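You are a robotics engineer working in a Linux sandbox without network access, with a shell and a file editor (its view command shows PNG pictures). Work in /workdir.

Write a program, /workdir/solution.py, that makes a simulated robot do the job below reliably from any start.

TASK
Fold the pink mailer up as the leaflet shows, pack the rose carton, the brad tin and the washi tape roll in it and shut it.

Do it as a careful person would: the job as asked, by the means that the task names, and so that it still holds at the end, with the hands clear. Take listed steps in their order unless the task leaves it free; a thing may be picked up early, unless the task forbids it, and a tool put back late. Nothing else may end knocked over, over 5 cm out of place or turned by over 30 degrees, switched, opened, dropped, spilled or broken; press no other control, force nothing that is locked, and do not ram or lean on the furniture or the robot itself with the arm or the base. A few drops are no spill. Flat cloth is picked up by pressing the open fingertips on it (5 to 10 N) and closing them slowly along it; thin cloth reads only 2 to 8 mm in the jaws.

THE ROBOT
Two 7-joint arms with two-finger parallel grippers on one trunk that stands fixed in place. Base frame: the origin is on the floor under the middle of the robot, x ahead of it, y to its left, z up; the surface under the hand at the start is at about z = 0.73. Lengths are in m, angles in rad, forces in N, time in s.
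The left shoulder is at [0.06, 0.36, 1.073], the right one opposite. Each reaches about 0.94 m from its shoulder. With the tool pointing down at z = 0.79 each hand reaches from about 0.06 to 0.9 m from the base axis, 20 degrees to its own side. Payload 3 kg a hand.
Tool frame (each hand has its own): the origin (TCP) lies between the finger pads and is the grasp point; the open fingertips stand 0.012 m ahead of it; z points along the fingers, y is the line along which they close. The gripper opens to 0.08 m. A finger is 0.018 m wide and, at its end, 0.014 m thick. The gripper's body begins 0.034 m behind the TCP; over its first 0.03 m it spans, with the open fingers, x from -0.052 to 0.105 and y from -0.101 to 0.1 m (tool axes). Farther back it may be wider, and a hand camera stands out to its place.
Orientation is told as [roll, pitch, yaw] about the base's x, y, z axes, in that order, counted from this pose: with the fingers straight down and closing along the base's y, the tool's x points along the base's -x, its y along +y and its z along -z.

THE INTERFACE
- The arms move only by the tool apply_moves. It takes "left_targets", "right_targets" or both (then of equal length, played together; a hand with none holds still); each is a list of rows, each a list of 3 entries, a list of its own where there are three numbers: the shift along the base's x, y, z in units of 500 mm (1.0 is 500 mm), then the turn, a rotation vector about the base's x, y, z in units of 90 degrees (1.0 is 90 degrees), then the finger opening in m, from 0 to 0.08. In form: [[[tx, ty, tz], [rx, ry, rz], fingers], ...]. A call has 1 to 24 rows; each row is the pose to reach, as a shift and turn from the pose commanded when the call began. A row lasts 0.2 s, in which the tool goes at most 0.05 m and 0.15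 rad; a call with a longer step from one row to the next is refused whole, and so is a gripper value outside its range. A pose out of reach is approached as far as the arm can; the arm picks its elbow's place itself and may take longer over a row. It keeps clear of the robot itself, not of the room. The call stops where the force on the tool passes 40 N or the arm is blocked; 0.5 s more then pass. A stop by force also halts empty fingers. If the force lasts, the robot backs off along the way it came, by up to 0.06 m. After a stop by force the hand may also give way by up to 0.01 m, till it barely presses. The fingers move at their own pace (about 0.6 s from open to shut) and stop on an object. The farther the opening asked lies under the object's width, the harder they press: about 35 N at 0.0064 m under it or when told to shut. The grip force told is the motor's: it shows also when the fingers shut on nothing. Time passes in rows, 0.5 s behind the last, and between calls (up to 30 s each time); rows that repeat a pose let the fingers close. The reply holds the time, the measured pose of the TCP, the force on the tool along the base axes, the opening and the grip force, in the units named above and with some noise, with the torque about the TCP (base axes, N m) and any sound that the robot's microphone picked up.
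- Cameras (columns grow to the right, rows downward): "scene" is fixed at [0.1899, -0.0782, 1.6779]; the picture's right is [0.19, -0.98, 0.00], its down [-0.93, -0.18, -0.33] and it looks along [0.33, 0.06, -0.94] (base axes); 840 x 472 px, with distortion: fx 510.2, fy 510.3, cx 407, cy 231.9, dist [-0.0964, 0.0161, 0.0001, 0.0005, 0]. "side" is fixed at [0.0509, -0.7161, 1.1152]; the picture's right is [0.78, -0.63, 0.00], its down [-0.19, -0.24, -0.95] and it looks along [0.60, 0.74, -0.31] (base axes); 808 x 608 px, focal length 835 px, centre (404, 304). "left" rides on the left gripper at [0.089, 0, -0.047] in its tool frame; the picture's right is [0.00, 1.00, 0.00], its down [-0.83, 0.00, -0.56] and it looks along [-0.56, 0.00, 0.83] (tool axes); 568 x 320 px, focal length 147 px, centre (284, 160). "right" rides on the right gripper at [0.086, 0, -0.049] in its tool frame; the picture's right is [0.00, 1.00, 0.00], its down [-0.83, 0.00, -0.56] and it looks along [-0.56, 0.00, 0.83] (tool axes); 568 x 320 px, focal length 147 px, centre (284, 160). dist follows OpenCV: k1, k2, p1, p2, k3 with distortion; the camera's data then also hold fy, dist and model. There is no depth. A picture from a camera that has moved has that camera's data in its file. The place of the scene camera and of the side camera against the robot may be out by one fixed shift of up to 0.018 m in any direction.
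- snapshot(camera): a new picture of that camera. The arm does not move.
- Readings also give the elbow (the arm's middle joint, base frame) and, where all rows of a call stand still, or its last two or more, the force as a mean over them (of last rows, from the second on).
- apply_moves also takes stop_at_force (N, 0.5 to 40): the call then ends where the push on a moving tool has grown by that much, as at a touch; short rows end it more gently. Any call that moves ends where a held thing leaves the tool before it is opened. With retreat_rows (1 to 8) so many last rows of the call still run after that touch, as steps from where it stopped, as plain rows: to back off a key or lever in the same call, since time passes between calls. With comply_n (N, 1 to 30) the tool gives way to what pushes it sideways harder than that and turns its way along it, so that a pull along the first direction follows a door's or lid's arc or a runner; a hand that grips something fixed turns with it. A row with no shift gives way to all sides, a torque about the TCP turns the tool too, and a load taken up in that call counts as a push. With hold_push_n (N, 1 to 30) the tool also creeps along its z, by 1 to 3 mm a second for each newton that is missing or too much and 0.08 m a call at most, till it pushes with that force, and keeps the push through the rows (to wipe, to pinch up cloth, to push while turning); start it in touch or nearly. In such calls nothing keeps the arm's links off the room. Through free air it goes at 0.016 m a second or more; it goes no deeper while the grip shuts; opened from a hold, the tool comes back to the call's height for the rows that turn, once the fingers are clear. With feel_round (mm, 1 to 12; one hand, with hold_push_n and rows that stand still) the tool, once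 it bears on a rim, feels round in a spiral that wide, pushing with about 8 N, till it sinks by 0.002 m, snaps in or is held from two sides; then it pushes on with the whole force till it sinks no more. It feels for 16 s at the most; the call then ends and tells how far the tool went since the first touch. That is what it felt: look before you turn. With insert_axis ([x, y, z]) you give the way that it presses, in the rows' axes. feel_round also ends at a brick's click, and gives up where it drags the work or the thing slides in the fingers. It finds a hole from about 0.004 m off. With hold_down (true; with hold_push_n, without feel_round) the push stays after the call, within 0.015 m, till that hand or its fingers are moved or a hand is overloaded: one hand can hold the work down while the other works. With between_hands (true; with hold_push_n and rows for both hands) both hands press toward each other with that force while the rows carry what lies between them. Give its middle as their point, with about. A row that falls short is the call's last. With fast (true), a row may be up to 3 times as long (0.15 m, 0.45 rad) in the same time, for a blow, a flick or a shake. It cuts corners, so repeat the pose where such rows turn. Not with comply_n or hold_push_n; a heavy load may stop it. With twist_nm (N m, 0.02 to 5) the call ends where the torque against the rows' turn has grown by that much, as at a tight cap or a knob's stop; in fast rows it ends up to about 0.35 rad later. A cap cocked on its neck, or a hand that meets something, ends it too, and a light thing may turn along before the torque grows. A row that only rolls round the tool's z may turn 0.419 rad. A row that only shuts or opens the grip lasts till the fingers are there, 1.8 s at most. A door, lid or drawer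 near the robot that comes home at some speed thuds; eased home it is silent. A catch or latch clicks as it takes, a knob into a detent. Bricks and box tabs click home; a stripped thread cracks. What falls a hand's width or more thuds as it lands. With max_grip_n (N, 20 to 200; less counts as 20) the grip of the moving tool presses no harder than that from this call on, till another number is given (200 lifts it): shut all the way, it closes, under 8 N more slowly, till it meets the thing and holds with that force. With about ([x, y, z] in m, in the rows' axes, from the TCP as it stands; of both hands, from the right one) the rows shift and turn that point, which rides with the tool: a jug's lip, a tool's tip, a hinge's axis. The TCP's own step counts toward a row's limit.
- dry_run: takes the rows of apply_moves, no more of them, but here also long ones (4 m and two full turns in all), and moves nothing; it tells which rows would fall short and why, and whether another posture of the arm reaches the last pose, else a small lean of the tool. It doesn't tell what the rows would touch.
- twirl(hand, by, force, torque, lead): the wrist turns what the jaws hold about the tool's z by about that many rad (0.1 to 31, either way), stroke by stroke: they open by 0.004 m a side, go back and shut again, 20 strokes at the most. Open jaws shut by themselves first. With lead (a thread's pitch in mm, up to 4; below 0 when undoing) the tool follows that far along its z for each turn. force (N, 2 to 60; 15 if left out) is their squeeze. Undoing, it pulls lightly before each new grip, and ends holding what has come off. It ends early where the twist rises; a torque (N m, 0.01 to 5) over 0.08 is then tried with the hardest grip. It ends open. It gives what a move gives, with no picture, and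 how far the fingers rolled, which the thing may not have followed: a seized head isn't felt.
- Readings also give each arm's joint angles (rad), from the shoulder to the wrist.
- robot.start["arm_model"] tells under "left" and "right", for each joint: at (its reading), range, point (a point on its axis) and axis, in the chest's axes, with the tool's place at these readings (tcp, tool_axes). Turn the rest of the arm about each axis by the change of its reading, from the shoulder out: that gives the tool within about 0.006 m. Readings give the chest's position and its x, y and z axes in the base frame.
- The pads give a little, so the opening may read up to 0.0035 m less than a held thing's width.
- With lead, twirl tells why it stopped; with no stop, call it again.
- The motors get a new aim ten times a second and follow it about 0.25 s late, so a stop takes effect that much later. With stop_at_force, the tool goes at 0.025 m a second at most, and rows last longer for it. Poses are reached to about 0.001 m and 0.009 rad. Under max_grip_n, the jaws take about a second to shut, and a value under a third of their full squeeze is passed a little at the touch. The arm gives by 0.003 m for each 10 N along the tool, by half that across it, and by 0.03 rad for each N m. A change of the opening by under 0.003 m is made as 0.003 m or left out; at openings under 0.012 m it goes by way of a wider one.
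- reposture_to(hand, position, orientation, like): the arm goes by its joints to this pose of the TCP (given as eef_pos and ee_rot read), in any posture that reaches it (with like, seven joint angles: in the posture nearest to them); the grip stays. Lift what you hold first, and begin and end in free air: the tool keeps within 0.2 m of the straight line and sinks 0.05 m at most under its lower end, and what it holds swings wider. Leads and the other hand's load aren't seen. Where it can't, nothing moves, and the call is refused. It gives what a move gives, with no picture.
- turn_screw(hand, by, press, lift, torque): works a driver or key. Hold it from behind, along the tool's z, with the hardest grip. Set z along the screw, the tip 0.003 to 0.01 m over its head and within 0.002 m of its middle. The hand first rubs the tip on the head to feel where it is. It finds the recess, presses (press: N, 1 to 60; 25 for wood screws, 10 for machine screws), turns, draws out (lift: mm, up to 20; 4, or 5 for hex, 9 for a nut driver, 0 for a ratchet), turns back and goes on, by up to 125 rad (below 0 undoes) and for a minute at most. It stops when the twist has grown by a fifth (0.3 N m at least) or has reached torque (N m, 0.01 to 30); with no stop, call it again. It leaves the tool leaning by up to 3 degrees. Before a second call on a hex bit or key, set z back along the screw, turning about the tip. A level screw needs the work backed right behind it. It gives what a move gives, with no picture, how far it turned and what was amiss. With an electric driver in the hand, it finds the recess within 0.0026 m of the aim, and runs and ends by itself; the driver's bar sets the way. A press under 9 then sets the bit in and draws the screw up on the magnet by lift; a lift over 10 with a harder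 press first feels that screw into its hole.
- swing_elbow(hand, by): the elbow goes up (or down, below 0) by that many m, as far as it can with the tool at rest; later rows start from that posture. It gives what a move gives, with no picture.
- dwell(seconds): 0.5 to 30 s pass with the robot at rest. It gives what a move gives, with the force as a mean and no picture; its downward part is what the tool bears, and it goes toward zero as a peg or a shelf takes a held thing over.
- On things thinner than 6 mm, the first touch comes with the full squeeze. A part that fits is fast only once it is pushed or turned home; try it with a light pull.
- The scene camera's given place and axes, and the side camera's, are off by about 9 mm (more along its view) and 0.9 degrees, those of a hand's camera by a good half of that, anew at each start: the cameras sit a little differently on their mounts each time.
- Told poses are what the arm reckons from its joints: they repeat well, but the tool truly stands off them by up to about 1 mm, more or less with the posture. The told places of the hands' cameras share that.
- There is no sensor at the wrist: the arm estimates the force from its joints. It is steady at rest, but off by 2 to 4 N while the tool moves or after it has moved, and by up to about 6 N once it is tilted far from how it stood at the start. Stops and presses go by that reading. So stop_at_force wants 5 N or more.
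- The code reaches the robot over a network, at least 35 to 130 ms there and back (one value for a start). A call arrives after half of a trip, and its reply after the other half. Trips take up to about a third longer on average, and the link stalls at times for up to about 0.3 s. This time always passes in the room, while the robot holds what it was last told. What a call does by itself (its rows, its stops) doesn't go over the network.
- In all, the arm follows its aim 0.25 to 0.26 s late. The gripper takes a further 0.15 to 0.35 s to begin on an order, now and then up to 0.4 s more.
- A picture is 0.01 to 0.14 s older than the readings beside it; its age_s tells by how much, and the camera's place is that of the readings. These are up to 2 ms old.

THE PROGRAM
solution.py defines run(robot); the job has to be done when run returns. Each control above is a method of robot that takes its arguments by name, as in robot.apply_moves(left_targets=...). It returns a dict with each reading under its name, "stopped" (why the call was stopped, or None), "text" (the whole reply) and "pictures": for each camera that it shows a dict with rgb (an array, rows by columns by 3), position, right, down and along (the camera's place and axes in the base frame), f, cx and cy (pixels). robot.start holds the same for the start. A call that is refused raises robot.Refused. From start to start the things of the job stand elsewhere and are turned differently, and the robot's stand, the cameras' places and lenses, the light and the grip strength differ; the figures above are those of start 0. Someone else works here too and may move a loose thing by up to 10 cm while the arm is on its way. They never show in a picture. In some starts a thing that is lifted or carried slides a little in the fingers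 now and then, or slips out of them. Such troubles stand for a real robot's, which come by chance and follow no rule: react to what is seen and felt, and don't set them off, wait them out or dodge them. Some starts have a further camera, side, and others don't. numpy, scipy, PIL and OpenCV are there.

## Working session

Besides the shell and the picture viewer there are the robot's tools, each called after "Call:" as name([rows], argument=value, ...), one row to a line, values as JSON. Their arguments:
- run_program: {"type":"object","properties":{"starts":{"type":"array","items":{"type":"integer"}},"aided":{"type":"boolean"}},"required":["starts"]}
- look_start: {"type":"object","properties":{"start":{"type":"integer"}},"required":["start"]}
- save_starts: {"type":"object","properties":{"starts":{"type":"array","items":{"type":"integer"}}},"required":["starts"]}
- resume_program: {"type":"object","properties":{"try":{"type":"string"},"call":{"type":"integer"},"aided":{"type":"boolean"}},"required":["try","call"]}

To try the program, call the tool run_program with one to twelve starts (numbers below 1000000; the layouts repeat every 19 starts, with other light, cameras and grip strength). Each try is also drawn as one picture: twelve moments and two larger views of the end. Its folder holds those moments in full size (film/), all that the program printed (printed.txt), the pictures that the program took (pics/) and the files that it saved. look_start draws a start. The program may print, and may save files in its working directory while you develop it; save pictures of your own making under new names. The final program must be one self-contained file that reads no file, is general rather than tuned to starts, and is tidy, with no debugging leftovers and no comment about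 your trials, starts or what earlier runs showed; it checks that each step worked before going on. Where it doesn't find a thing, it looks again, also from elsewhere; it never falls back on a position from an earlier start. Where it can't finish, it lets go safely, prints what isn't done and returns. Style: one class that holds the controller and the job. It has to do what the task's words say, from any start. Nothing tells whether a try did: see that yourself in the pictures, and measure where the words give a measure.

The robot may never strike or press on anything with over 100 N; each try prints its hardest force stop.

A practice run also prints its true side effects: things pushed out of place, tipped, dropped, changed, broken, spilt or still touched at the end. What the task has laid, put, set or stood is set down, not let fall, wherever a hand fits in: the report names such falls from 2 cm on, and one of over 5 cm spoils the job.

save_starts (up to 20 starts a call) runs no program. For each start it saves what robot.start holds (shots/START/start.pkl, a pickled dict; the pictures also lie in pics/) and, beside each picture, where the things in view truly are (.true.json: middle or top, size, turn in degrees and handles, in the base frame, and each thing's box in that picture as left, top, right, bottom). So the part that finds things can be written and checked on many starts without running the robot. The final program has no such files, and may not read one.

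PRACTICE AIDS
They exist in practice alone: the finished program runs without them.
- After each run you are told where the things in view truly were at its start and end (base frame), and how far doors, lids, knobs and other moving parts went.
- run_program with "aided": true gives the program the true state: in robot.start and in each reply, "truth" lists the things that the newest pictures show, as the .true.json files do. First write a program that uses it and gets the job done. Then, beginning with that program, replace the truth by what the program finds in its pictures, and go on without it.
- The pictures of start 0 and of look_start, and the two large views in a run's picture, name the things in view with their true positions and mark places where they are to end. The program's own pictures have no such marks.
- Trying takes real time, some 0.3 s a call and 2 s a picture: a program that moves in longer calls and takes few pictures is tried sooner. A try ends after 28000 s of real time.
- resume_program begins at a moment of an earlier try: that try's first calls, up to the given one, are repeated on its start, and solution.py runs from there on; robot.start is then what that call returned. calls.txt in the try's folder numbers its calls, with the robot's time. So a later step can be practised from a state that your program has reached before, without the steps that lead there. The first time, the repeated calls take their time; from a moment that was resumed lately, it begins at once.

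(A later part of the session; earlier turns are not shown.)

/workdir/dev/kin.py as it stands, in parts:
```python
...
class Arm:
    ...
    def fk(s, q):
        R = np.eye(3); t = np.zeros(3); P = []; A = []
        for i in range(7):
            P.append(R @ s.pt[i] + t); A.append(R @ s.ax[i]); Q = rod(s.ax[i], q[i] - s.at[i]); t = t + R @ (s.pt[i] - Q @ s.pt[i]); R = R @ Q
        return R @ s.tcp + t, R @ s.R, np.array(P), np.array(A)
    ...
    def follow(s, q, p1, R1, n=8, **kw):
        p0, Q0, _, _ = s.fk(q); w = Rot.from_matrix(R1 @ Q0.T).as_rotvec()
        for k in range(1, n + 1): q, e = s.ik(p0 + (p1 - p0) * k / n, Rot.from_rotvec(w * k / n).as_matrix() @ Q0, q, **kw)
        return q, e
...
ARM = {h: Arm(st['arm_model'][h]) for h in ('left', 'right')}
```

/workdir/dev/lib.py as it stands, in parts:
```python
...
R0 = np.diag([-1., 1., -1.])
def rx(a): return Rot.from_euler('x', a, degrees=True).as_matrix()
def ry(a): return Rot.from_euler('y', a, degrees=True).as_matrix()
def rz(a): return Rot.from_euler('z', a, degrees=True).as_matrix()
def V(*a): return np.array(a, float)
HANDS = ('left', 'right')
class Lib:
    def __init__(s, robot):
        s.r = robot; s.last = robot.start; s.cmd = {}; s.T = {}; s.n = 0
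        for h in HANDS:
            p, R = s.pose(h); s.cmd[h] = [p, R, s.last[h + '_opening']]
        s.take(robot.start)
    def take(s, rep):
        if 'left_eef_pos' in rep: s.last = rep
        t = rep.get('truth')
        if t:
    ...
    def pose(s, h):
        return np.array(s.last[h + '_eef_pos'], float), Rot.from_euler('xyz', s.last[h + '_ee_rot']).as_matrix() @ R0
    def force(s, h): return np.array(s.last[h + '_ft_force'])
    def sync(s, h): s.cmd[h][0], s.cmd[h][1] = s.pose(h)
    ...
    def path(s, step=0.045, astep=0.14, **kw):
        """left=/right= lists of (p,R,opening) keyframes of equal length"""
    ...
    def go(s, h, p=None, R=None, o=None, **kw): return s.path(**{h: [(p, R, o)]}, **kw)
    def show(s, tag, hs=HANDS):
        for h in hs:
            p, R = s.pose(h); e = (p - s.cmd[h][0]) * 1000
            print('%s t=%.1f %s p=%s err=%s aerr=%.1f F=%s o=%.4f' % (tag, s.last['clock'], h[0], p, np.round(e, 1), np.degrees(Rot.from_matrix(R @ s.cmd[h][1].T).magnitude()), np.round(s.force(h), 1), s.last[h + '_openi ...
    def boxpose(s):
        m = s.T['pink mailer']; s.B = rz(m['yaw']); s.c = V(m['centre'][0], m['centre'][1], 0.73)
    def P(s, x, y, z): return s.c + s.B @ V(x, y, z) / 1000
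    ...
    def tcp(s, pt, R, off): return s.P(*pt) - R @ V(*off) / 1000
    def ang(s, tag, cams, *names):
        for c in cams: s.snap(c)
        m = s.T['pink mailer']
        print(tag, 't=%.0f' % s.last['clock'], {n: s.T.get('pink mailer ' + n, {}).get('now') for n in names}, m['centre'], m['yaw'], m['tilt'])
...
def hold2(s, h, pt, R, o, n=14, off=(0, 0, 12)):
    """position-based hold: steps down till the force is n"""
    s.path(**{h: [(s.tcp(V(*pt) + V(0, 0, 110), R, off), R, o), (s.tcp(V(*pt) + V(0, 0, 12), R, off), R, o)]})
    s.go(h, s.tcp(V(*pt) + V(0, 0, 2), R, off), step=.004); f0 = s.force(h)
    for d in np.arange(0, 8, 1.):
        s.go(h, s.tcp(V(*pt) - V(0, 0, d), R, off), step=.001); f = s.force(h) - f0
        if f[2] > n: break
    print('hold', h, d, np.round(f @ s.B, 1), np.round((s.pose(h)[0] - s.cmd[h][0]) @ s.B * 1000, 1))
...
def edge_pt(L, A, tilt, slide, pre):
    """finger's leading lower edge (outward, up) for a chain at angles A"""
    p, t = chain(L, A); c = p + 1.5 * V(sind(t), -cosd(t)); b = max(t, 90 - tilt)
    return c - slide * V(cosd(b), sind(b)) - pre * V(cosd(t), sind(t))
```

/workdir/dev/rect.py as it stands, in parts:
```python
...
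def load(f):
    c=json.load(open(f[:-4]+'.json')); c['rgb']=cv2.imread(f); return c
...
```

```bash
cd /workdir; tail -12 runs/008_start6/printed.txt | cut -c1-400; python3 -c "
import sys; sys.path.insert(0,'dev')
from kin import *
np.set_printoptions(precision=3,suppress=True)
for h in ARM:
    a=ARM[h]; print(h,a.at,a.lim.T); print(np.c_[a.pt,a.ax]); print(a.tcp)
"; ls runs/008_start6/film
```

```text
  File "solution.py", line 147, in run
    front(s, (70, 90, 110, 118)); back(s, (95, 115))
    ~~~~~^^^^^^^^^^^^^^^^^^^^^^^
  File "solution.py", line 119, in front
    s.go(h, *key(0, 30, 120)); s.go(h, *key(0, 8, 15)); s.go(h, *key(0, 8), step=.004); f0 = s.force(h)
    ~~~~^^^^^^^^^^^^^^^^^^^^^
  File "solution.py", line 65, in go
    def go(s, h, p=None, R=None, o=None, **kw): return s.path(**{h: [(p, R, o)]}, **kw)
                                                       ~~~~~~^^^^^^^^^^^^^^^^^^^^^^^^^^
  File "solution.py", line 63, in path
    raise SystemError('short')
SystemError: short
left [ 0.182 -0.207  0.113  2.36   0.028  0.989  0.279] [[-2.862 -1.728 -2.862  0.105 -2.862 -0.576 -3.648]
 [ 2.862  1.728  2.862  3.037  2.862  3.124  2.077]]
[[ 0.06   0.36   1.073  0.     0.    -1.   ]
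 [ 0.06   0.36   1.073  0.181  0.984  0.   ]
 [-0.004  0.372  1.382  0.202 -0.037 -0.979]
 [ 0.073  0.348  1.399  0.288  0.957  0.023]
 [ 0.425  0.246  1.257 -0.803  0.228  0.551]
 [ 0.425  0.246  1.257  0.274  0.962 -0.   ]
 [ 0.509  0.222  1.149  0.001 -0.     1.   ]]
[0.509 0.222 1.049]
right [ 0.025 -0.098  0.054  2.194  0.009  1.044  0.077] [[-2.862 -1.728 -2.862  0.105 -2.862 -0.576 -3.648]
 [ 2.862  1.728  2.862  3.037  2.862  3.124  2.077]]
[[ 0.06  -0.36   1.073  0.     0.     1.   ]
 [ 0.06  -0.36   1.073 -0.025  1.     0.   ]
 [ 0.029 -0.361  1.388 -0.098 -0.002  0.995]
 [ 0.111 -0.354  1.396 -0.079  0.997 -0.005]
 [ 0.483 -0.325  1.274  0.862  0.066 -0.502]
 [ 0.483 -0.325  1.274 -0.075  0.997  0.002]
 [ 0.571 -0.319  1.167  0.001  0.002 -1.   ]]
[ 0.571 -0.318  1.067]
00_0s.png
01_0s.png
02_5s.png
03_5s.png
04_5s.png
05_11s.png
06_11s.png
07_16s.png
08_16s.png
09_16s.png
10_16s.png
11_16s.png
```

```bash
cd /workdir; head -12 runs/008_start6/printed.txt | cut -c1-400
```

```text
hold right 6.0 [ 1.9 -7.9 19.9] [0.2 0.1 6.9]
   SHORT
       []
    t=16.0 l p=[ 0.3259 -0.0517  0.8824] err=[11.6 75.7 20. ] aerr=4.6 F=[1.  1.2 0.5] o=0.0000
[[0.642, 0.166, 0.346, 2.429, -0.112, 0.562, -0.187]]
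Traceback (most recent call last):
  File "solution.py", line 147, in run
    front(s, (70, 90, 110, 118)); back(s, (95, 115))
```

View /workdir/runs/008_start6/film/11_16s.png

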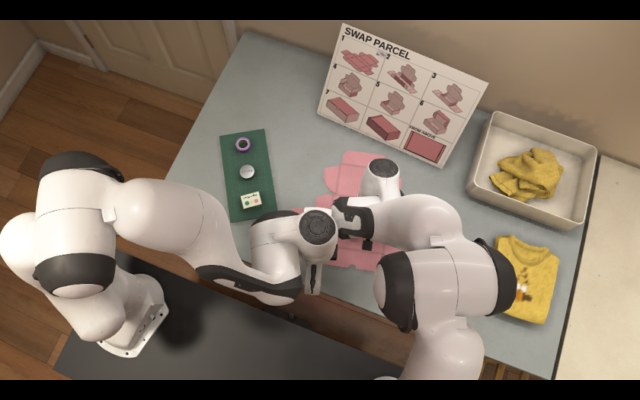

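```bash
cd /workdir
python3 - <<'EOF'
import json,glob
for i in range(19):
    T={}
    for f in glob.glob(f'shots/{i}/pics/*.true.json'):
        d=json.load(open(f)); d=d if isinstance(d,list) else d['things']
        for t in d: T[t['name']]=t
    m=T['pink mailer']; b=T.get('small project board',{})
    print(i,m['centre'][:2],m['yaw'],'board',b.get('centre',[0,0])[:2],b.get('yaw'),[ (n,t['centre'][:2]) for n,t in T.items() if not n.startswith(('pink','small','rose','brad','washi','goal'))], len(glob.glob(f'shots/{i}/pics/*.png')))
EOF
```

```text
0 [0.452, -0.186] -123.0 board [0.576, 0.162] 16.0 [] 4
1 [0.561, -0.198] -61.0 board [0.68, 0.209] 50.0 [] 4
2 [0.393, -0.012] -97.0 board [0.479, 0.271] -101.0 [('mailer leaflet', [0.778, 0.091])] 4
3 [0.376, -0.173] -69.0 board [0.536, 0.151] 54.0 [] 4
4 [0.571, -0.229] 133.0 board [0.687, 0.129] 167.0 [] 4
5 [0.463, -0.127] -36.0 board [0.529, 0.231] -90.0 [] 4
6 [0.463, -0.129] -77.0 board [0.511, 0.231] 122.0 [] 4
7 [0.542, -0.197] -74.0 board [0.64, 0.201] 45.0 [] 4
8 [0.42, -0.23] -39.0 board [0.479, 0.134] 86.0 [] 4
9 [0.523, -0.247] -114.0 board [0.544, 0.114] 180.0 [] 4
10 [0.334, -0.061] -78.0 board [0.472, 0.301] -2.0 [('mailer leaflet', [0.756, -0.04])] 4
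11 [0.486, -0.184] 154.0 board [0.483, 0.154] -142.0 [('mailer leaflet', [0.888, -0.034])] 4
12 [0.421, -0.175] -114.0 board [0.489, 0.194] -100.0 [] 4
13 [0.475, -0.059] -173.0 board [0.471, 0.317] -11.0 [] 4
14 [0.479, -0.14] -40.0 board [0.497, 0.263] 150.0 [('mailer leaflet', [0.872, -0.036])] 4
15 [0.501, -0.248] -101.0 board [0.615, 0.121] -148.0 [] 4
16 [0.371, -0.012] -91.0 board [0, 0] None [] 4
17 [0.426, -0.082] -173.0 board [0.486, 0.258] 171.0 [] 4
18 [0.526, -0.192] -74.0 board [0.551, 0.156] 65.0 [] 4
```

```bash
cd /workdir; cat > dev/e6.py <<'EOF'
def front(s, tests):
    B = s.B; h = 'left'; X = 0; off = (-9, 0, 12)
    RL = lambda t: B @ rx(t) @ rz(90) @ R0
    s.path(left=[(s.P(0, -220, 200), RL(0), .06)], right=[(s.P(0, 100, 200), B @ rx(-15) @ rz(-90) @ R0, .08)])
    s.hold2('right', (0, 28, 3), B @ rx(-15) @ rz(-90) @ R0, 0.08, n=14, off=(8, 0, 11.5))
    def key(a, back=0, up=0):
        tilt = np.interp(a, [0, 8, 30, 60], [0, 0, 15, 22]); R = RL(tilt)
        u, z = edge_pt([52.5], [a], tilt, np.interp(a, [0, 15, 60, 90], [-.4, -.4, 8, 12]), np.interp(a, [0, 10, 25, 45], [2.5, 3.5, 3.5, 0]))
        return (s.tcp((X, -51.5 - u - back, z + up), R, off), R, 0.06)
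    def arc(a0, a1, d=3): s.path(**{h: [key(a) for a in np.linspace(a0, a1, int(abs(a1 - a0) / d) + 2)[1:]]})
    s.go(h, *key(0, 30, 120)); s.go(h, *key(0, 8, 15)); s.go(h, *key(0, 8), step=.004); f0 = s.force(h)
    s.go(h, *key(0), step=.002); print('pre', (s.force(h) - f0) @ B)
    N = ('front wall',); a0 = 0
    for a in (10, 25, 45):
        arc(a0, a); a0 = a; s.ang(str(a), [h], *N); print('   ', (s.force(h) - f0) @ B)
    for a in tests:
        arc(a0, a); s.ang(str(a), [h], *N); print('   ', (s.force(h) - f0) @ B); a0 = a - 45; arc(a, a0, 8); s.ang('rel', [h], *N)
    s.take(s.r.dwell(seconds=20)); s.ang('rel20', [h], *N)
    s.go(h, *key(a0, 20, 100)); s.go(h, s.P(50, -220, 200), R0)
    s.go('right', s.cmd['right'][0] + V(0, 0, .1)); s.go('right', s.P(0, 250, 150))
def back(s, tests):
    B = s.B; h = 'right'; X = 20; off = (-9, 0, 12)
    Rh = B @ ry(15) @ rz(180) @ R0
    s.hold2('left', (150, -5, 3), Rh, 0.05, n=14, off=(8, 0, 11.5))
    def key(a, back=0, up=0):
        tilt = np.interp(a, [0, 5, 25, 60, 90], [0, 0, 15, 25, 32]); R = B @ rx(-tilt) @ rz(-90) @ R0
        e = min(a, 27) * np.interp(a, [70, 110], [1, .5]); A = [a, .7 * e, .25 * e]
        u, z = edge_pt([53, 99.6, 46], A, tilt, np.interp(a, [0, 8, 45, 70, 110], [-.4, -.4, 12, 25, 100]), np.interp(a, [0, 10, 30], [2, 1, 0]))
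        return (s.tcp((X, 51.5 + u + back, z + up), R, off), R, 0.03)
    def arc(a0, a1, d=2): s.path(**{h: [key(a) for a in np.linspace(a0, a1, int(abs(a1 - a0) / d) + 2)[1:]]})
    s.go(h, *key(0, 0, 120)); s.go(h, *key(0, 8, 15)); s.go(h, *key(0, 8), step=.004); f0 = s.force(h)
    s.go(h, *key(0), step=.002); print('pre', (s.force(h) - f0) @ B)
    N = ('back wall', 'lid', 'tuck flap', 'right outer wall', 'right wall top'); a0 = 0
    for a in (4, 12, 30, 60):
        arc(a0, a, 1 if a < 13 else 3); a0 = a; s.ang(str(a), ['left', 'side'], *N)
    for a in tests:
        arc(a0, a, 4); s.ang(str(a), ['left', 'side'], *N); a0 = a - 50; arc(a, a0, 8); s.ang('rel', ['left', 'side'], *N)
def run(robot):
    s = Lib(robot); s.boxpose()
    front(s, (70, 90, 110, 118)); back(s, (95, 115))
EOF
cat dev/lib.py dev/e6.py > solution.py
```

```text
(no output)
```

Call:
run_program(starts=[13], aided=true)

```text
start 13: the program crashed; ended at 19 s after 14 calls; force stops 0; side effects: swap box is still touched; picture: runs/010_start13/film.png
truly, at the start (base frame, m): pink mailer middle [0.475, -0.059, 0.731], turned -173.0 degrees; rose carton middle [0.489, 0.405, 0.746], turned -5.0 degrees; pink mailer inside top [0.476, -0.063, 0.733], turned -173.0 degrees; brad tin middle [0.471, 0.317, 0.746], turned -11.0 degrees; washi tape roll middle [0.454, 0.229, 0.746], turned -11.0 degrees; small project board middle [0.471, 0.317, 0.733], turned -11.0 degrees; pink mailer right outer wall middle [0.366, -0.072, 0.731], turned to -0.0 degrees (shut 90.0, open 0.0); pink mailer right front ear middle [0.365, 0.005, 0.731], turned to -0.0 degrees (shut 90.0, open 0.0); pink mailer right wall top middle [0.336, -0.076, 0.731], turned to -0.0 degrees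 (shut 90.0, open 0.0); pink mailer front wall middle [0.466, 0.018, 0.731], turned to 0.0 degrees (shut 90.0, open 0.0); pink mailer right back ear middle [0.383, -0.147, 0.731], turned to 0.0 degrees (shut 90.0, open 0.0); pink mailer right inner wall middle [0.307, -0.079, 0.731], turned to -0.0 degrees (shut 90.0, open 0.0); pink mailer back wall middle [0.484, -0.137, 0.731], turned to -0.0 degrees (shut 90.0, open 0.0); pink mailer left outer wall middle [0.584, -0.046, 0.731], turned to -0.0 degrees (shut 90.0, open 0.0); pink mailer left front ear middle [0.568, 0.029, 0.731], turned to -0.0 degrees (shut 90.0, open 0.0); pink mailer right lid wing middle [0.403, -0.224, 0.731], turned to 0.0 degrees (shut 90.0, open 0.0)
truly, at the end (base frame, m): pink mailer middle [0.475, -0.059, 0.731], turned -173.0 degrees; rose carton middle [0.489, 0.405, 0.746], turned -5.0 degrees; pink mailer inside top [0.476, -0.063, 0.733], turned -173.0 degrees; brad tin middle [0.471, 0.317, 0.746], turned -11.0 degrees; washi tape roll middle [0.454, 0.229, 0.746], turned -11.0 degrees; pink mailer front wall middle [0.466, 0.018, 0.731], turned to -0.0 degrees (shut 90.0, open 0.0); pink mailer back wall middle [0.484, -0.137, 0.731], turned to 0.0 degrees (shut 90.0, open 0.0); pink mailer right front ear middle [0.365, 0.005, 0.732], turned to 0.0 degrees (shut 90.0, open 0.0); pink mailer left front ear middle [0.568, 0.029, 0.731], turned to 0.0 degrees (shut 90.0, open 0.0); pink mailer left outer wall middle [0.585, -0.046, 0.731], turned to 0.0 degrees (shut 90.0, open 0.0); pink mailer right outer wall middle [0.366, -0.072, 0.731], turned to 0.0 degrees (shut 90.0, open 0.0); pink mailer left back ear middle [0.586, -0.123, 0.731], turned to 0.0 degrees (shut 90.0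, open 0.0); pink mailer right back ear middle [0.383, -0.147, 0.731], turned to 0.0 degrees (shut 90.0, open 0.0); pink mailer lid middle [0.493, -0.213, 0.731], turned to -0.0 degrees (shut 90.0, open 0.0); pink mailer left wall top middle [0.614, -0.043, 0.732], turned to -0.0 degrees (shut 90.0, open 0.0); pink mailer right wall top middle [0.336, -0.076, 0.732], turned to -0.0 degrees (shut 90.0, open 0.0)
truly, parts that move: pink mailer right outer wall turns from 90 (shut) to 0 (open) degrees: -0 at the start, -0 to -0 on the way, 0 at the end; pink mailer right front ear turns from 90 (shut) to 0 (open) degrees: -0 at the start, -0 to -0 on the way, 0 at the end; pink mailer right wall top turns from 90 (shut) to 0 (open) degrees: -0 at the start, -0 to -0 on the way, -0 at the end; pink mailer front wall turns from 90 (shut) to 0 (open) degrees: 0 at the start, 0 to 0 on the way, -0 at the end; pink mailer right back ear turns from 90 (shut) to 0 (open) degrees: 0 at the start, 0 to 0 on the way, 0 at the end; pink mailer right inner wall turns from 90 (shut) to 0 (open) degrees: -0 at the start, -0 to -0 on the way, -0 at the end; pink mailer back wall turns from 90 (shut) to 0 (open) degrees: -0 at the start, -0 to -0 on the way, 0 at the end; pink mailer left outer wall turns from 90 (shut) to 0 (open) degrees: -0 at the start, -0 to -0 on the way, 0 at the end
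hold right 5.0 [ 4.   0.1 16.5] [-0.2  0.5  5.9]
pre [ 1.5185 -2.403   3.1   ]
   SHORT
       []
    t=18.5 l p=[0.4604 0.0559 0.7432] err=[-1.3  6.4 -7.5] aerr=1.4 F=[1.8 1.1 0.4] o=0.0600
[[0.557, 0.552, 0.07, 2.328, -0.145, 0.265, -0.691]]
Traceback (most recent call last):
  File "solution.py", line 149, in run
    front(s, (70, 90, 110, 118)); back(s, (95, 115))
    ~~~~~^^^^^^^^^^^^^^^^^^^^^^^
  File "solution.py", line 124, in front
    arc(a0, a); a0 = a; s.ang(str(a), [h], *N); print('   ', (s.force(h) - f0) @ B)
    ~~~^^^^^^^
  File "solution.py", line 119, in arc
    def arc(a0, a1, d=3): s.path(**{h: [key(a) for a in np.linspace(a0, a1, int(abs(a1 - a0) / d) + 2)[1:]]})
                          ~~~~~~^^^^^^^^^^^^^^^^^^^^^^^^^^^^^^^^^^^^^^^^^^^^^^^^^^^^^^^^^^^^^^^^^^^^^^^^^^^^^
  File "solution.py", line 63, in path
    raise SystemError('short')
SystemError: short
```

```bash
cd /workdir; cat > dev/e7.py <<'EOF'
def run(robot):
    s = Lib(robot); rng = np.random.default_rng(1); out = []
    for i in range(60):
        x = rng.uniform(.36, .58); y = rng.uniform(-.25, .05); dx = rng.uniform(-.14, .14); dz = rng.uniform(-.07, .07)
        RL = ry(rng.uniform(-10, 15)) @ rx(-rng.uniform(0, 18)) @ rz(-90) @ R0; RR = ry(rng.uniform(-5, 15)) @ rx(rng.uniform(0, 18)) @ rz(90) @ R0
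        pl = V(x + dx / 2, y + .055, .95 + dz); pr = V(x - dx / 2, y - .055, .95 - dz)
        try:
            s.path(left=[(pl + V(0, .1, 0), RL, 0.)], right=[(pr - V(0, .1, 0), RR, 0.)])
        except SystemError:
            for h in HANDS: s.sync(h)
            continue
        try: s.path(left=[(pl, RL, 0.)], right=[(pr, RR, 0.)], step=.015)
        except SystemError: pass
        e = [float(np.linalg.norm(s.pose(h)[0] - s.cmd[h][0])) for h in HANDS]
        out.append((e, s.last['left_joint angles'], s.last['right_joint angles'], s.last['stopped']))
        for h in HANDS: s.sync(h)
        try: s.path(left=[(s.cmd['left'][0] + V(0, .1, 0), None, 0.)], right=[(s.cmd['right'][0] - V(0, .1, 0), None, 0.)])
        except SystemError:
            for h in HANDS: s.sync(h)
    json.dump(out, open('coll.json', 'w')); print('\n' * 3000)
EOF
cat dev/lib.py dev/e7.py > solution.py
```

```text
(no output)
```

Call:
run_program(starts=[4])

```text
start 4: the program ran to its end; ended at 323 s after 180 calls; force stops 0; side effects: none; picture: runs/011_start4/film.png
truly, at the start (base frame, m): pink mailer middle [0.571, -0.229, 0.731], turned 133.0 degrees; rose carton middle [0.667, 0.041, 0.746], turned 173.0 degrees; pink mailer inside top [0.568, -0.231, 0.733], turned 133.0 degrees; brad tin middle [0.687, 0.129, 0.746], turned 167.0 degrees; washi tape roll middle [0.706, 0.217, 0.746], turned 167.0 degrees; small project board middle [0.687, 0.129, 0.733], turned 167.0 degrees; pink mailer back wall middle [0.514, -0.282, 0.731], turned to -0.0 degrees (shut 90.0, open 0.0); pink mailer left back ear middle [0.586, -0.356, 0.731], turned to 0.0 degrees (shut 90.0, open 0.0); pink mailer left lid wing middle [0.521, -0.401, 0.731], turned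 to 0.0 degrees (shut 90.0, open 0.0); pink mailer lid middle [0.459, -0.335, 0.731], turned to -0.0 degrees (shut 90.0, open 0.0); pink mailer left outer wall middle [0.647, -0.309, 0.731], turned to -0.0 degrees (shut 90.0, open 0.0); pink mailer left wall top middle [0.667, -0.33, 0.731], turned to -0.0 degrees (shut 90.0, open 0.0); pink mailer left inner wall middle [0.687, -0.352, 0.731], turned to -0.0 degrees (shut 90.0, open 0.0); pink mailer right back ear middle [0.445, -0.207, 0.731], turned to 0.0 degrees (shut 90.0, open 0.0); pink mailer tuck flap middle [0.406, -0.384, 0.731], turned to -0.0 degrees (shut 90.0, open 0.0); pink mailer right lid wing middle [0.396, -0.269, 0.731], turned to 0.0 degrees (shut 90.0, open 0.0)
truly, at the end (base frame, m): pink mailer middle [0.571, -0.229, 0.731], turned 133.0 degrees; rose carton middle [0.667, 0.041, 0.746], turned 173.0 degrees; pink mailer inside top [0.568, -0.231, 0.733], turned 133.0 degrees; brad tin middle [0.687, 0.129, 0.746], turned 167.0 degrees; washi tape roll middle [0.706, 0.217, 0.746], turned 167.0 degrees; pink mailer right back ear middle [0.445, -0.207, 0.731], turned to 0.0 degrees (shut 90.0, open 0.0); pink mailer right wall top middle [0.475, -0.127, 0.731], turned to -0.0 degrees (shut 90.0, open 0.0); pink mailer right outer wall middle [0.496, -0.149, 0.731], turned to -0.0 degrees (shut 90.0, open 0.0); pink mailer right inner wall middle [0.456, -0.106, 0.731], turned to 0.0 degrees (shut 90.0, open 0.0); pink mailer right lid wing middle [0.396, -0.269, 0.731], turned to 0.0 degrees (shut 90.0, open 0.0); pink mailer right front ear middle [0.557, -0.102, 0.731], turned to -0.0 degrees (shut 90.0, open 0.0); pink mailer back wall middle [0.514, -0.282, 0.731], turned to -0.0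 degrees (shut 90.0, open 0.0); pink mailer lid middle [0.459, -0.335, 0.731], turned to -0.0 degrees (shut 90.0, open 0.0); pink mailer front wall middle [0.628, -0.175, 0.731], turned to 0.0 degrees (shut 90.0, open 0.0); pink mailer tuck flap middle [0.406, -0.384, 0.731], turned to -0.0 degrees (shut 90.0, open 0.0); pink mailer left back ear middle [0.586, -0.356, 0.731], turned to 0.0 degrees (shut 90.0, open 0.0)
truly, parts that move: pink mailer back wall turns from 90 (shut) to 0 (open) degrees: -0 at the start, -0 to -0 on the way, -0 at the end; pink mailer left back ear turns from 90 (shut) to 0 (open) degrees: 0 at the start, 0 to 0 on the way, 0 at the end; pink mailer left lid wing turns from 90 (shut) to 0 (open) degrees: 0 at the start, 0 to 0 on the way, 0 at the end; pink mailer lid turns from 90 (shut) to 0 (open) degrees: -0 at the start, -0 to -0 on the way, -0 at the end; pink mailer left outer wall turns from 90 (shut) to 0 (open) degrees: -0 at the start, -0 to -0 on the way, -0 at the end; pink mailer left wall top turns from 90 (shut) to 0 (open) degrees: -0 at the start, -0 to -0 on the way, -0 at the end; pink mailer left inner wall turns from 90 (shut) to 0 (open) degrees: -0 at the start, -0 to -0 on the way, -0 at the end; pink mailer right back ear turns from 90 (shut) to 0 (open) degrees: 0 at the start, 0 to 0 on the way, 0 at the end
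```

```bash
cd /workdir; cat > dev/fitcoll.py <<'EOF'
import sys,json; sys.path.insert(0,'/workdir/dev')
from kin import *
from scipy.optimize import least_squares
np.set_printoptions(precision=3,suppress=True,linewidth=200)
D=json.load(open('/workdir/runs/011_start4/coll.json'))
D.append(([.01,0],[0.557, 0.552, 0.07, 2.328, -0.145, 0.265, -0.691],None,None))
D=D[:-1]
def segd(a,b,c,d):
    t=np.linspace(0,1,12)[:,None]; P=a+(b-a)*t; u=d-c; s=np.clip((P-c)@u/(u@u+1e-12),0,1)[:,None]; return np.linalg.norm(P-c-s*u,axis=1).min()
def frames(h,q):
    c,R,P,A=ARM[h].fk(np.array(q)); W=P[5]; n=A[5]*(-1 if h=='left' else 1); f=A[4]*(-1 if h=='left' else 1); z=R[:,2]; J=c-.208*z
    return W,n,f,z,J,c
F=[(frames('left',d[1]),frames('right',d[2]),max(d[0])) for d in D]
def caps(fr,p):
    W,n,f,z,J,c=fr
    return [(W+p[0]*n,W+p[1]*n-.22*f,p[2]),(W,W+.04*n,p[3]),(J-p[4]*z,J+p[5]*z,p[6]),(W,J,p[7])]
def clear(f,p):
    return min((segd(a,b,c,d)-r-s,i,j) for i,(a,b,r) in enumerate(caps(f[0],p)) for j,(c,d,s) in enumerate(caps(f[1],p)))
p0=np.array([.085,.06,.05,.055,.02,.07,.05,.05])
def res(p): return np.r_[[ (clear(f,p)[0] if f[2]>.003 else min(0,clear(f,p)[0])) for f in F],.05*(p-p0)]
r=least_squares(res,p0,loss='soft_l1',f_scale=.004); print(r.x)
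for f,d in zip(F,D):
    c=clear(f,r.x); print('%.3f %.3f %d%d'%(f[2],*c),d[3] or '',end=' | ')
print(); print(np.array([d[1] for d in D]).std(0),np.array([d[1] for d in D])[::6],np.array([d[2] for d in D])[::6])
EOF
python3 dev/fitcoll.py
```

```text
[0.179 0.06  0.003 0.047 0.014 0.055 0.047 0.05 ]
0.001 -0.000 20  | 0.001 0.021 10  | 0.001 0.059 20  | 0.001 0.026 00  | 0.001 0.017 00  | 0.001 0.008 01  | 0.000 0.065 23  | 0.001 0.006 00  | 0.001 0.010 10  | 0.001 0.097 01  | 0.001 0.023 00  | 0.000 0.048 32  | 0.001 0.006 30  | 0.001 -0.000 00  | 0.001 0.043 00  | 0.001 -0.000 01  | 0.001 0.011 30  | 0.001 0.013 01  | 0.000 -0.001 20  | 0.001 -0.002 20  | 0.001 0.022 00  | 0.000 0.009 03  | 0.001 0.018 00  | 0.001 0.004 00  | 0.001 0.034 30  | 0.002 0.031 01  | 0.001 0.002 20  | 0.001 0.004 30  | 0.001 0.057 21  | 0.001 0.075 02  | 0.023 0.003 20  | 0.001 0.044 00  | 0.001 0.044 30  | 0.001 0.055 20  | 0.002 0.031 01  | 0.001 0.100 22  | 0.000 0.172 00  | 0.001 0.097 20  | 0.000 0.023 03  | 0.001 0.059 22  | 0.001 0.081 22  | 0.001 0.071 22  | 0.001 0.081 23  | 0.001 0.065 00  | 0.001 0.047 30  | 0.001 0.120 23  | 0.000 0.070 00  | 0.000 0.124 23  | 0.001 0.064 22  | 0.001 0.027 01  | 0.001 0.032 01  | 0.001 0.035 02  | 0.001 0.035 02  | 0.001 0.056 32  | 0.001 0.042 02  | 0.001 0.101 32  | 0.001 0.056 20  | 0.001 0.091 00  | 0.001 0.074 02  | 0.001 0.094 02  | 
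[0.161 0.248 0.145 0.332 0.181 0.21  0.228] [[ 0.368 -0.262  0.251  2.539  0.216  0.764 -1.108]
 [ 0.354 -0.204  0.349  2.585  0.398  0.545 -1.196]
 [ 0.473 -0.099  0.354  2.436  0.29   0.792 -0.941]
 [ 0.382 -0.031  0.295  2.334  0.101  0.855 -0.958]
 [ 0.468 -0.119  0.333  2.608  0.264  0.552 -0.991]
 [ 0.51  -0.026  0.496  2.431  0.007  0.634 -0.574]
 [ 0.426  0.213  0.312  2.477  0.419  0.168 -1.274]
 [ 0.414  0.546  0.442  1.611 -0.201  0.829 -0.691]
 [ 0.105  0.07   0.801  2.321 -0.124  0.707 -0.574]
 [ 0.098  0.173  0.506  2.162  0.105  0.965 -1.028]] [[ 0.304  0.394  0.291  2.053  0.148  0.813 -1.082]
 [ 0.227 -0.082  0.56   2.646  0.103  0.536 -0.871]
 [ 0.223 -0.075  0.33   2.59   0.457  0.752 -1.353]
 [ 0.138  0.257  0.393  2.18   0.175  0.883 -1.148]
 [-0.534  0.147  1.089  2.325 -0.141  0.679 -0.92 ]
 [ 0.881 -0.206 -0.539  2.665 -0.122  0.665 -1.127]
 [-0.916  0.51   1.424  2.105 -0.22   0.951 -0.939]
 [-1.51   0.482  1.607  2.606 -0.702  0.649 -0.887]
 [-1.477  0.562  1.827  2.665 -0.525  0.698 -0.754]
 [-1.112  0.157  1.733  2.513 -0.154  0.548 -0.834]]
```

```bash
cd /workdir; cat > dev/fit2.py <<'EOF'
exec(open('/workdir/dev/fitcoll.py').read().split('def res')[0])
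import pickle
def held(start,p,R):
    st=pickle.load(open(f'/workdir/shots/{start}/start.pkl','rb')); q=np.array(st['right_joint angles']); q,e=ARM['right'].follow(q,p,R,20); return q
B=rz(-173); R=B@rx(-15)@rz(-90)@R0; q1=held(13,np.array([.475,-.059,.733])+B@[0,.028,0]-R@[.008,0,.0115],R)
B=rz(-77); R=B@rz(90)@ry(15)@R0; q2=held(6,np.array([.463,-.129,.733])+B@[.025,.02,0]-R@[-.008,0,.0115],R)
E=[(frames('left',[0.557, 0.552, 0.07, 2.328, -0.145, 0.265, -0.691]),frames('right',q1),.01),(frames('left',[0.642, 0.166, 0.346, 2.429, -0.112, 0.562, -0.187]),frames('right',q2),.07)]
for p in (p0,np.array([.085,.06,.045,.05,.02,.07,.045,.045]),np.array([.09,.09,.04,.05,.02,.07,.045,.045])):
    print(sorted([(round(clear(f,p)[0],3),clear(f,p)[1:],round(f[2],3)) for f in F])[:16]); print([clear(f,p) for f in E])
print(q1,q2)
EOF
python3 dev/fit2.py | sed 's/np.float64//g'
```

```text
[((-0.0), (0, 0), 0.001), ((0.002), (2, 0), 0.0), ((0.007), (0, 0), 0.001), ((0.008), (0, 0), 0.001), ((0.009), (0, 0), 0.001), ((0.009), (0, 0), 0.001), ((0.009), (0, 0), 0.002), ((0.017), (0, 0), 0.001), ((0.017), (0, 0), 0.001), ((0.017), (0, 0), 0.001), ((0.017), (0, 2), 0.001), ((0.018), (2, 0), 0.001), ((0.019), (0, 2), 0.0), ((0.02), (0, 0), 0.001), ((0.02), (2, 0), 0.001), ((0.021), (0, 0), 0.001)]
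[((0.026854626094725303), 0, 0), ((0.0052287707992663), 2, 0)]
[((0.01), (0, 0), 0.001), ((0.012), (2, 0), 0.0), ((0.017), (0, 0), 0.001), ((0.018), (0, 0), 0.001), ((0.019), (0, 0), 0.001), ((0.019), (0, 0), 0.001), ((0.019), (0, 0), 0.002), ((0.027), (0, 0), 0.001), ((0.027), (0, 0), 0.001), ((0.027), (0, 0), 0.001), ((0.027), (0, 2), 0.001), ((0.028), (2, 0), 0.001), ((0.029), (0, 2), 0.0), ((0.03), (0, 0), 0.001), ((0.03), (2, 0), 0.001), ((0.031), (0, 0), 0.001)]
[((0.03685462609472531), 0, 0), ((0.015228770799266308), 2, 0)]
[((0.008), (0, 0), 0.001), ((0.013), (2, 0), 0.0), ((0.016), (0, 0), 0.001), ((0.019), (0, 0), 0.001), ((0.02), (0, 0), 0.001), ((0.021), (0, 0), 0.001), ((0.023), (0, 0), 0.002), ((0.024), (0, 0), 0.001), ((0.029), (0, 0), 0.001), ((0.029), (0, 0), 0.001), ((0.029), (0, 2), 0.001), ((0.029), (2, 0), 0.001), ((0.03), (0, 0), 0.001), ((0.031), (0, 0), 0.001), ((0.031), (0, 0), 0.001), ((0.031), (0, 2), 0.0)]
[((0.041082611225047534), 0, 0), ((0.003829878317402856), 2, 0)]
[ 0.235  0.569  0.336  2.37   0.462  0.142 -1.635] [ 0.296  0.543  0.138  2.259 -0.036  0.6    0.23 ]
```

View /workdir/runs/010_start13/film/11_19s.png

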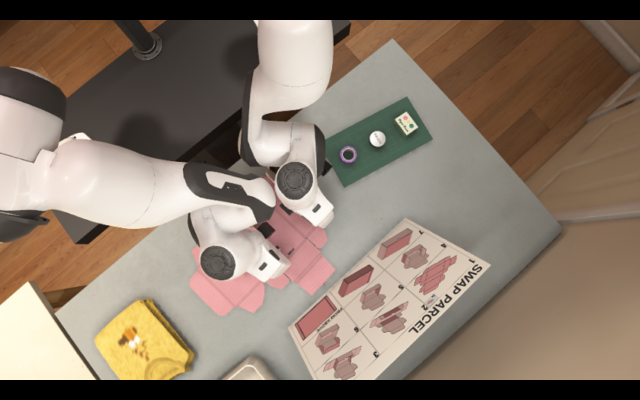

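```bash
cd /workdir; cat >> dev/kin.py <<'EOF'
SH = {'left': np.array([.06, .36, 1.073]), 'right': np.array([.06, -.36, 1.073])}
def swivel(h, q):
    c, R, P, A = ARM[h].fk(q); u = P[5] - SH[h]; u /= np.linalg.norm(u); up = np.array([0, 0, 1.]) - u * u[2]; up /= np.linalg.norm(up)
    out = np.cross(up, u) * (1 if h == 'left' else -1); e = P[3] - SH[h]
    return np.degrees(np.arctan2(e @ out, e @ up))
def solve(h, p, R, sw, q=None):
    """IK with the elbow swung out by sw degrees"""
    a = ARM[h]
    if q is None:
        q = np.array([.1, .4, -.0, 2.2, 0, .6, 0.]); c, Q, _, _ = a.fk(q); w = Rot.from_matrix(R @ Q.T).as_rotvec()
        s0 = swivel(h, q)
        for k in range(1, 9): q, e = solve(h, c + (p - c) * k / 8, Rot.from_rotvec(w * k / 8).as_matrix() @ Q, s0 + (sw - s0) * min(1, k / 4), q)
        return q, e
    q = q.copy()
    for _ in range(25):
        c, Q, P, A = a.fk(q); s0 = swivel(h, q); e = np.r_[p - c, .3 * Rot.from_matrix(R @ Q.T).as_rotvec(), .003 * (sw - s0)]
        if np.linalg.norm(e) < 3e-4: break
        J = np.vstack([np.cross(A, c - P).T, .3 * A.T, [.003 * (swivel(h, q + 1e-4 * np.eye(7)[i]) - s0) / 1e-4 if i < 4 else 0 for i in range(7)]])
        d = J.T @ np.linalg.solve(J @ J.T + 1e-4 * np.eye(7), e); q += d * min(1, .3 / np.abs(d).max())
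    return q, np.linalg.norm(e)
def margin(h, q): return np.minimum(q - ARM[h].lim[:, 0], ARM[h].lim[:, 1] - q)
def segd(a, b, c, d):
    t = np.linspace(0, 1, 12)[:, None]; P = a + (b - a) * t; u = d - c; s = np.clip((P - c) @ u / (u @ u + 1e-12), 0, 1)[:, None]; return np.linalg.norm(P - c - s * u, axis=1).min()
def caps(h, q):
    c, R, P, A = ARM[h].fk(np.array(q)); sg = -1 if h == 'left' else 1; W = P[5]; n = A[5] * sg; f = A[4] * sg; z = R[:, 2]; J = c - .208 * z
    return [(W + .085 * n, W + .06 * n - .22 * f, .05), (W, W + .04 * n, .055), (J - .02 * z, J + .07 * z, .05), (W, J, .05), (W - .22 * f, P[3], .065)]
def armgap(ql, qr): return min(segd(a, b, c, d) - r - s for a, b, r in caps('left', ql) for c, d, s in caps('right', qr))
EOF
cat > dev/t1.py <<'EOF'
import sys; sys.path.insert(0,'/workdir/dev')
from kin import *
np.set_printoptions(precision=2,suppress=True,linewidth=200)
for c in ((.38,-.15),(.45,-.05),(.45,-.2),(.56,-.2)):
  for yaw in (-180,):
    B=rz(yaw); P=lambda x,y,z: np.array([c[0],c[1],.73])+B@np.array([x,y,z])/1000
    for sw in (0,20,40,60):
        qr,e0=solve('right',P(0,32,15),B@rx(-15)@rz(-90)@R0,sw)
        ql,e1=solve('left',P(0,-113,13),B@rz(90)@R0,sw); ql2,e2=solve('left',P(0,-55,48),B@rx(22)@rz(90)@R0,sw,ql)
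        print(c,yaw,sw,qr,ql2,'e %.3f'%max(e0,e1,e2),'gap %.3f %.3f'%(armgap(ql,qr),armgap(ql2,qr)), 'm %.2f'%min(margin('right',qr).min(),margin('left',ql2).min()), ARM['right'].fk(qr)[2][3])
EOF
python3 dev/t1.py
```

```text
(0.38, -0.15) -180 0 [ 0.62  0.4   0.    2.6   1.63  0.21 -2.56] [ 1.04  0.55 -0.    2.2   1.28  0.2  -1.78] e 0.000 gap -0.014 -0.035 m 0.44 [ 0.22 -0.24  1.33]
(0.38, -0.15) -180 20 [-0.5   0.63  0.56  2.6  -1.56  0.05 -0.04] [ 0.23  0.7   0.53  2.27 -0.85  0.03 -0.11] e 0.000 gap 0.081 0.077 m 0.44 [ 0.29 -0.44  1.29]
(0.38, -0.15) -180 40 [-0.89  0.86  0.88  2.61 -1.68  0.36 -0.08] [-0.13  0.94  0.87  2.19 -1.42  0.32  0.23] e 0.000 gap 0.081 0.077 m 0.43 [ 0.28 -0.53  1.24]
(0.38, -0.15) -180 60 [-1.13  1.14  1.03  2.63 -1.77  0.67 -0.15] [-0.33  1.21  1.09  2.18 -1.64  0.61  0.25] e 0.000 gap 0.081 0.077 m 0.41 [ 0.25 -0.61  1.17]
(0.45, -0.05) -180 0 [ 0.7   0.52  0.    2.36  1.18  0.22 -2.02] [ 0.79  0.5  -0.    2.28  1.25  0.28 -1.99] e 0.000 gap -0.003 -0.087 m 0.67 [ 0.24 -0.21  1.31]
(0.45, -0.05) -180 20 [-0.17  0.68  0.54  2.41 -0.87  0.09 -0.45] [ 0.02  0.62  0.6   2.4  -0.04  0.02 -1.03] e 0.000 gap 0.081 0.077 m 0.59 [ 0.32 -0.36  1.28]
(0.45, -0.05) -180 40 [-0.54  0.92  0.86  2.34 -1.39  0.39 -0.14] [-0.41  0.91  0.88  2.27 -1.27  0.3  -0.12] e 0.000 gap 0.081 0.077 m 0.70 [ 0.34 -0.45  1.22]
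(0.45, -0.05) -180 60 [-0.76  1.2   1.06  2.33 -1.6   0.69 -0.11] [-0.62  1.2   1.09  2.25 -1.54  0.59 -0.05] e 0.000 gap 0.081 0.077 m 0.53 [ 0.33 -0.52  1.15]
(0.45, -0.2) -180 0 [ 0.39  0.44  0.    2.52  1.26  0.25 -2.41] [ 0.95  0.68  0.    1.97  0.91  0.28 -1.48] e 0.000 gap -0.019 -0.012 m 0.51 [ 0.25 -0.28  1.32]
(0.45, -0.2) -180 20 [-0.59  0.61  0.58  2.58 -0.86  0.08 -0.8 ] [ 0.36  0.78  0.49  2.03 -0.29  0.15 -0.61] e 0.000 gap 0.081 0.077 m 0.45 [ 0.28 -0.45  1.29]
(0.45, -0.2) -180 40 [-0.98  0.88  0.88  2.51 -1.4   0.39 -0.46] [ 0.    1.01  0.82  1.94 -1.1   0.37 -0.07] e 0.000 gap 0.081 0.077 m 0.53 [ 0.27 -0.55  1.24]
(0.45, -0.2) -180 60 [-1.21  1.16  1.05  2.5  -1.59  0.7  -0.43] [-0.19  1.27  1.07  1.91 -1.44  0.63  0.04] e 0.000 gap 0.081 0.077 m 0.46 [ 0.24 -0.62  1.16]
(0.56, -0.2) -180 0 [ 0.27  0.57  0.    2.25  0.81  0.35 -2.07] [ 0.78  0.84 -0.    1.67  0.67  0.44 -1.37] e 0.000 gap -0.007 -0.025 m 0.78 [ 0.29 -0.3   1.29]
(0.56, -0.2) -180 20 [-0.43  0.68  0.54  2.3  -0.3   0.24 -1.27] [ 0.36  0.9   0.44  1.71 -0.08  0.35 -0.9 ] e 0.000 gap 0.080 0.055 m 0.73 [ 0.31 -0.43  1.27]
(0.56, -0.2) -180 40 [-0.82  0.94  0.86  2.22 -1.05  0.47 -0.77] [ 0.05  1.1   0.78  1.66 -0.77  0.48 -0.47] e 0.000 gap 0.081 0.077 m 0.63 [ 0.3  -0.53  1.22]
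(0.56, -0.2) -180 60 [-1.03  1.22  1.07  2.19 -1.37  0.75 -0.63] [-0.13  1.33  1.05  1.62 -1.2   0.69 -0.3 ] e 0.000 gap 0.081 0.077 m 0.40 [ 0.28 -0.59  1.14]
```

```bash
cd /workdir
cat > dev/mk.sh <<'EOF'
#!/bin/bash
cd /workdir; (grep -v '^st = pickle\|^ARM = ' dev/kin.py; cat dev/lib.py dev/$1.py) > solution.py
EOF
chmod +x dev/mk.sh
python3 - <<'EOF'
s=open('/workdir/dev/lib.py').read()
s=s.replace("        s.take(robot.start)\n","        s.take(robot.start)\n        if 'arm_model' in robot.start: ARM.update({h: Arm(robot.start['arm_model'][h]) for h in HANDS})\n        else: ARM.update({h: Arm(m) for h, m in pickle.load(open('/workdir/shots/0/start.pkl', 'rb'))['arm_model'].items()})\n")
s=s.replace("HANDS = ('left', 'right')\n","HANDS = ('left', 'right'); ARM = {}\n")
s+='''
def post(s, h, p, R, sw=45, o=None):
    q, e = solve(h, p, R, sw)
    rep = s.take(s.r.reposture_to(hand=h, position=p.tolist(), orientation=Rot.from_matrix(R @ R0).as_euler('xyz').tolist(), like=q.tolist())); s.sync(h)
    print('post', h, np.round(q, 2), np.round(s.last[h + '_joint angles'], 2), 'err %.4f' % np.linalg.norm(s.cmd[h][0] - p), rep['stopped'] or '', 't=%.0f' % s.last['clock'])
    s.go(h, p, R, o)
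Lib.post = post
def sw(s): return [round(swivel(h, np.array(s.last[h + '_joint angles']))) for h in HANDS]
Lib.sw = sw
'''
open('/workdir/dev/lib.py','w').write(s)
s=open('/workdir/dev/e6.py').read()
s=s.replace("    s.path(left=[(s.P(0, -220, 200), RL(0), .06)], right=[(s.P(0, 100, 200), B @ rx(-15) @ rz(-90) @ R0, .08)])\n","    s.post('left', s.P(0, -200, 160), RL(0)); s.post('right', s.P(0, 80, 160), B @ rx(-15) @ rz(-90) @ R0)\n")
s=s.replace("print('pre', (s.force(h) - f0) @ B)","print('pre', (s.force(h) - f0) @ B, s.sw()); s.show('')")
open('/workdir/dev/e6.py','w').write(s)
EOF
dev/mk.sh e6
```

```text
(no output)
```

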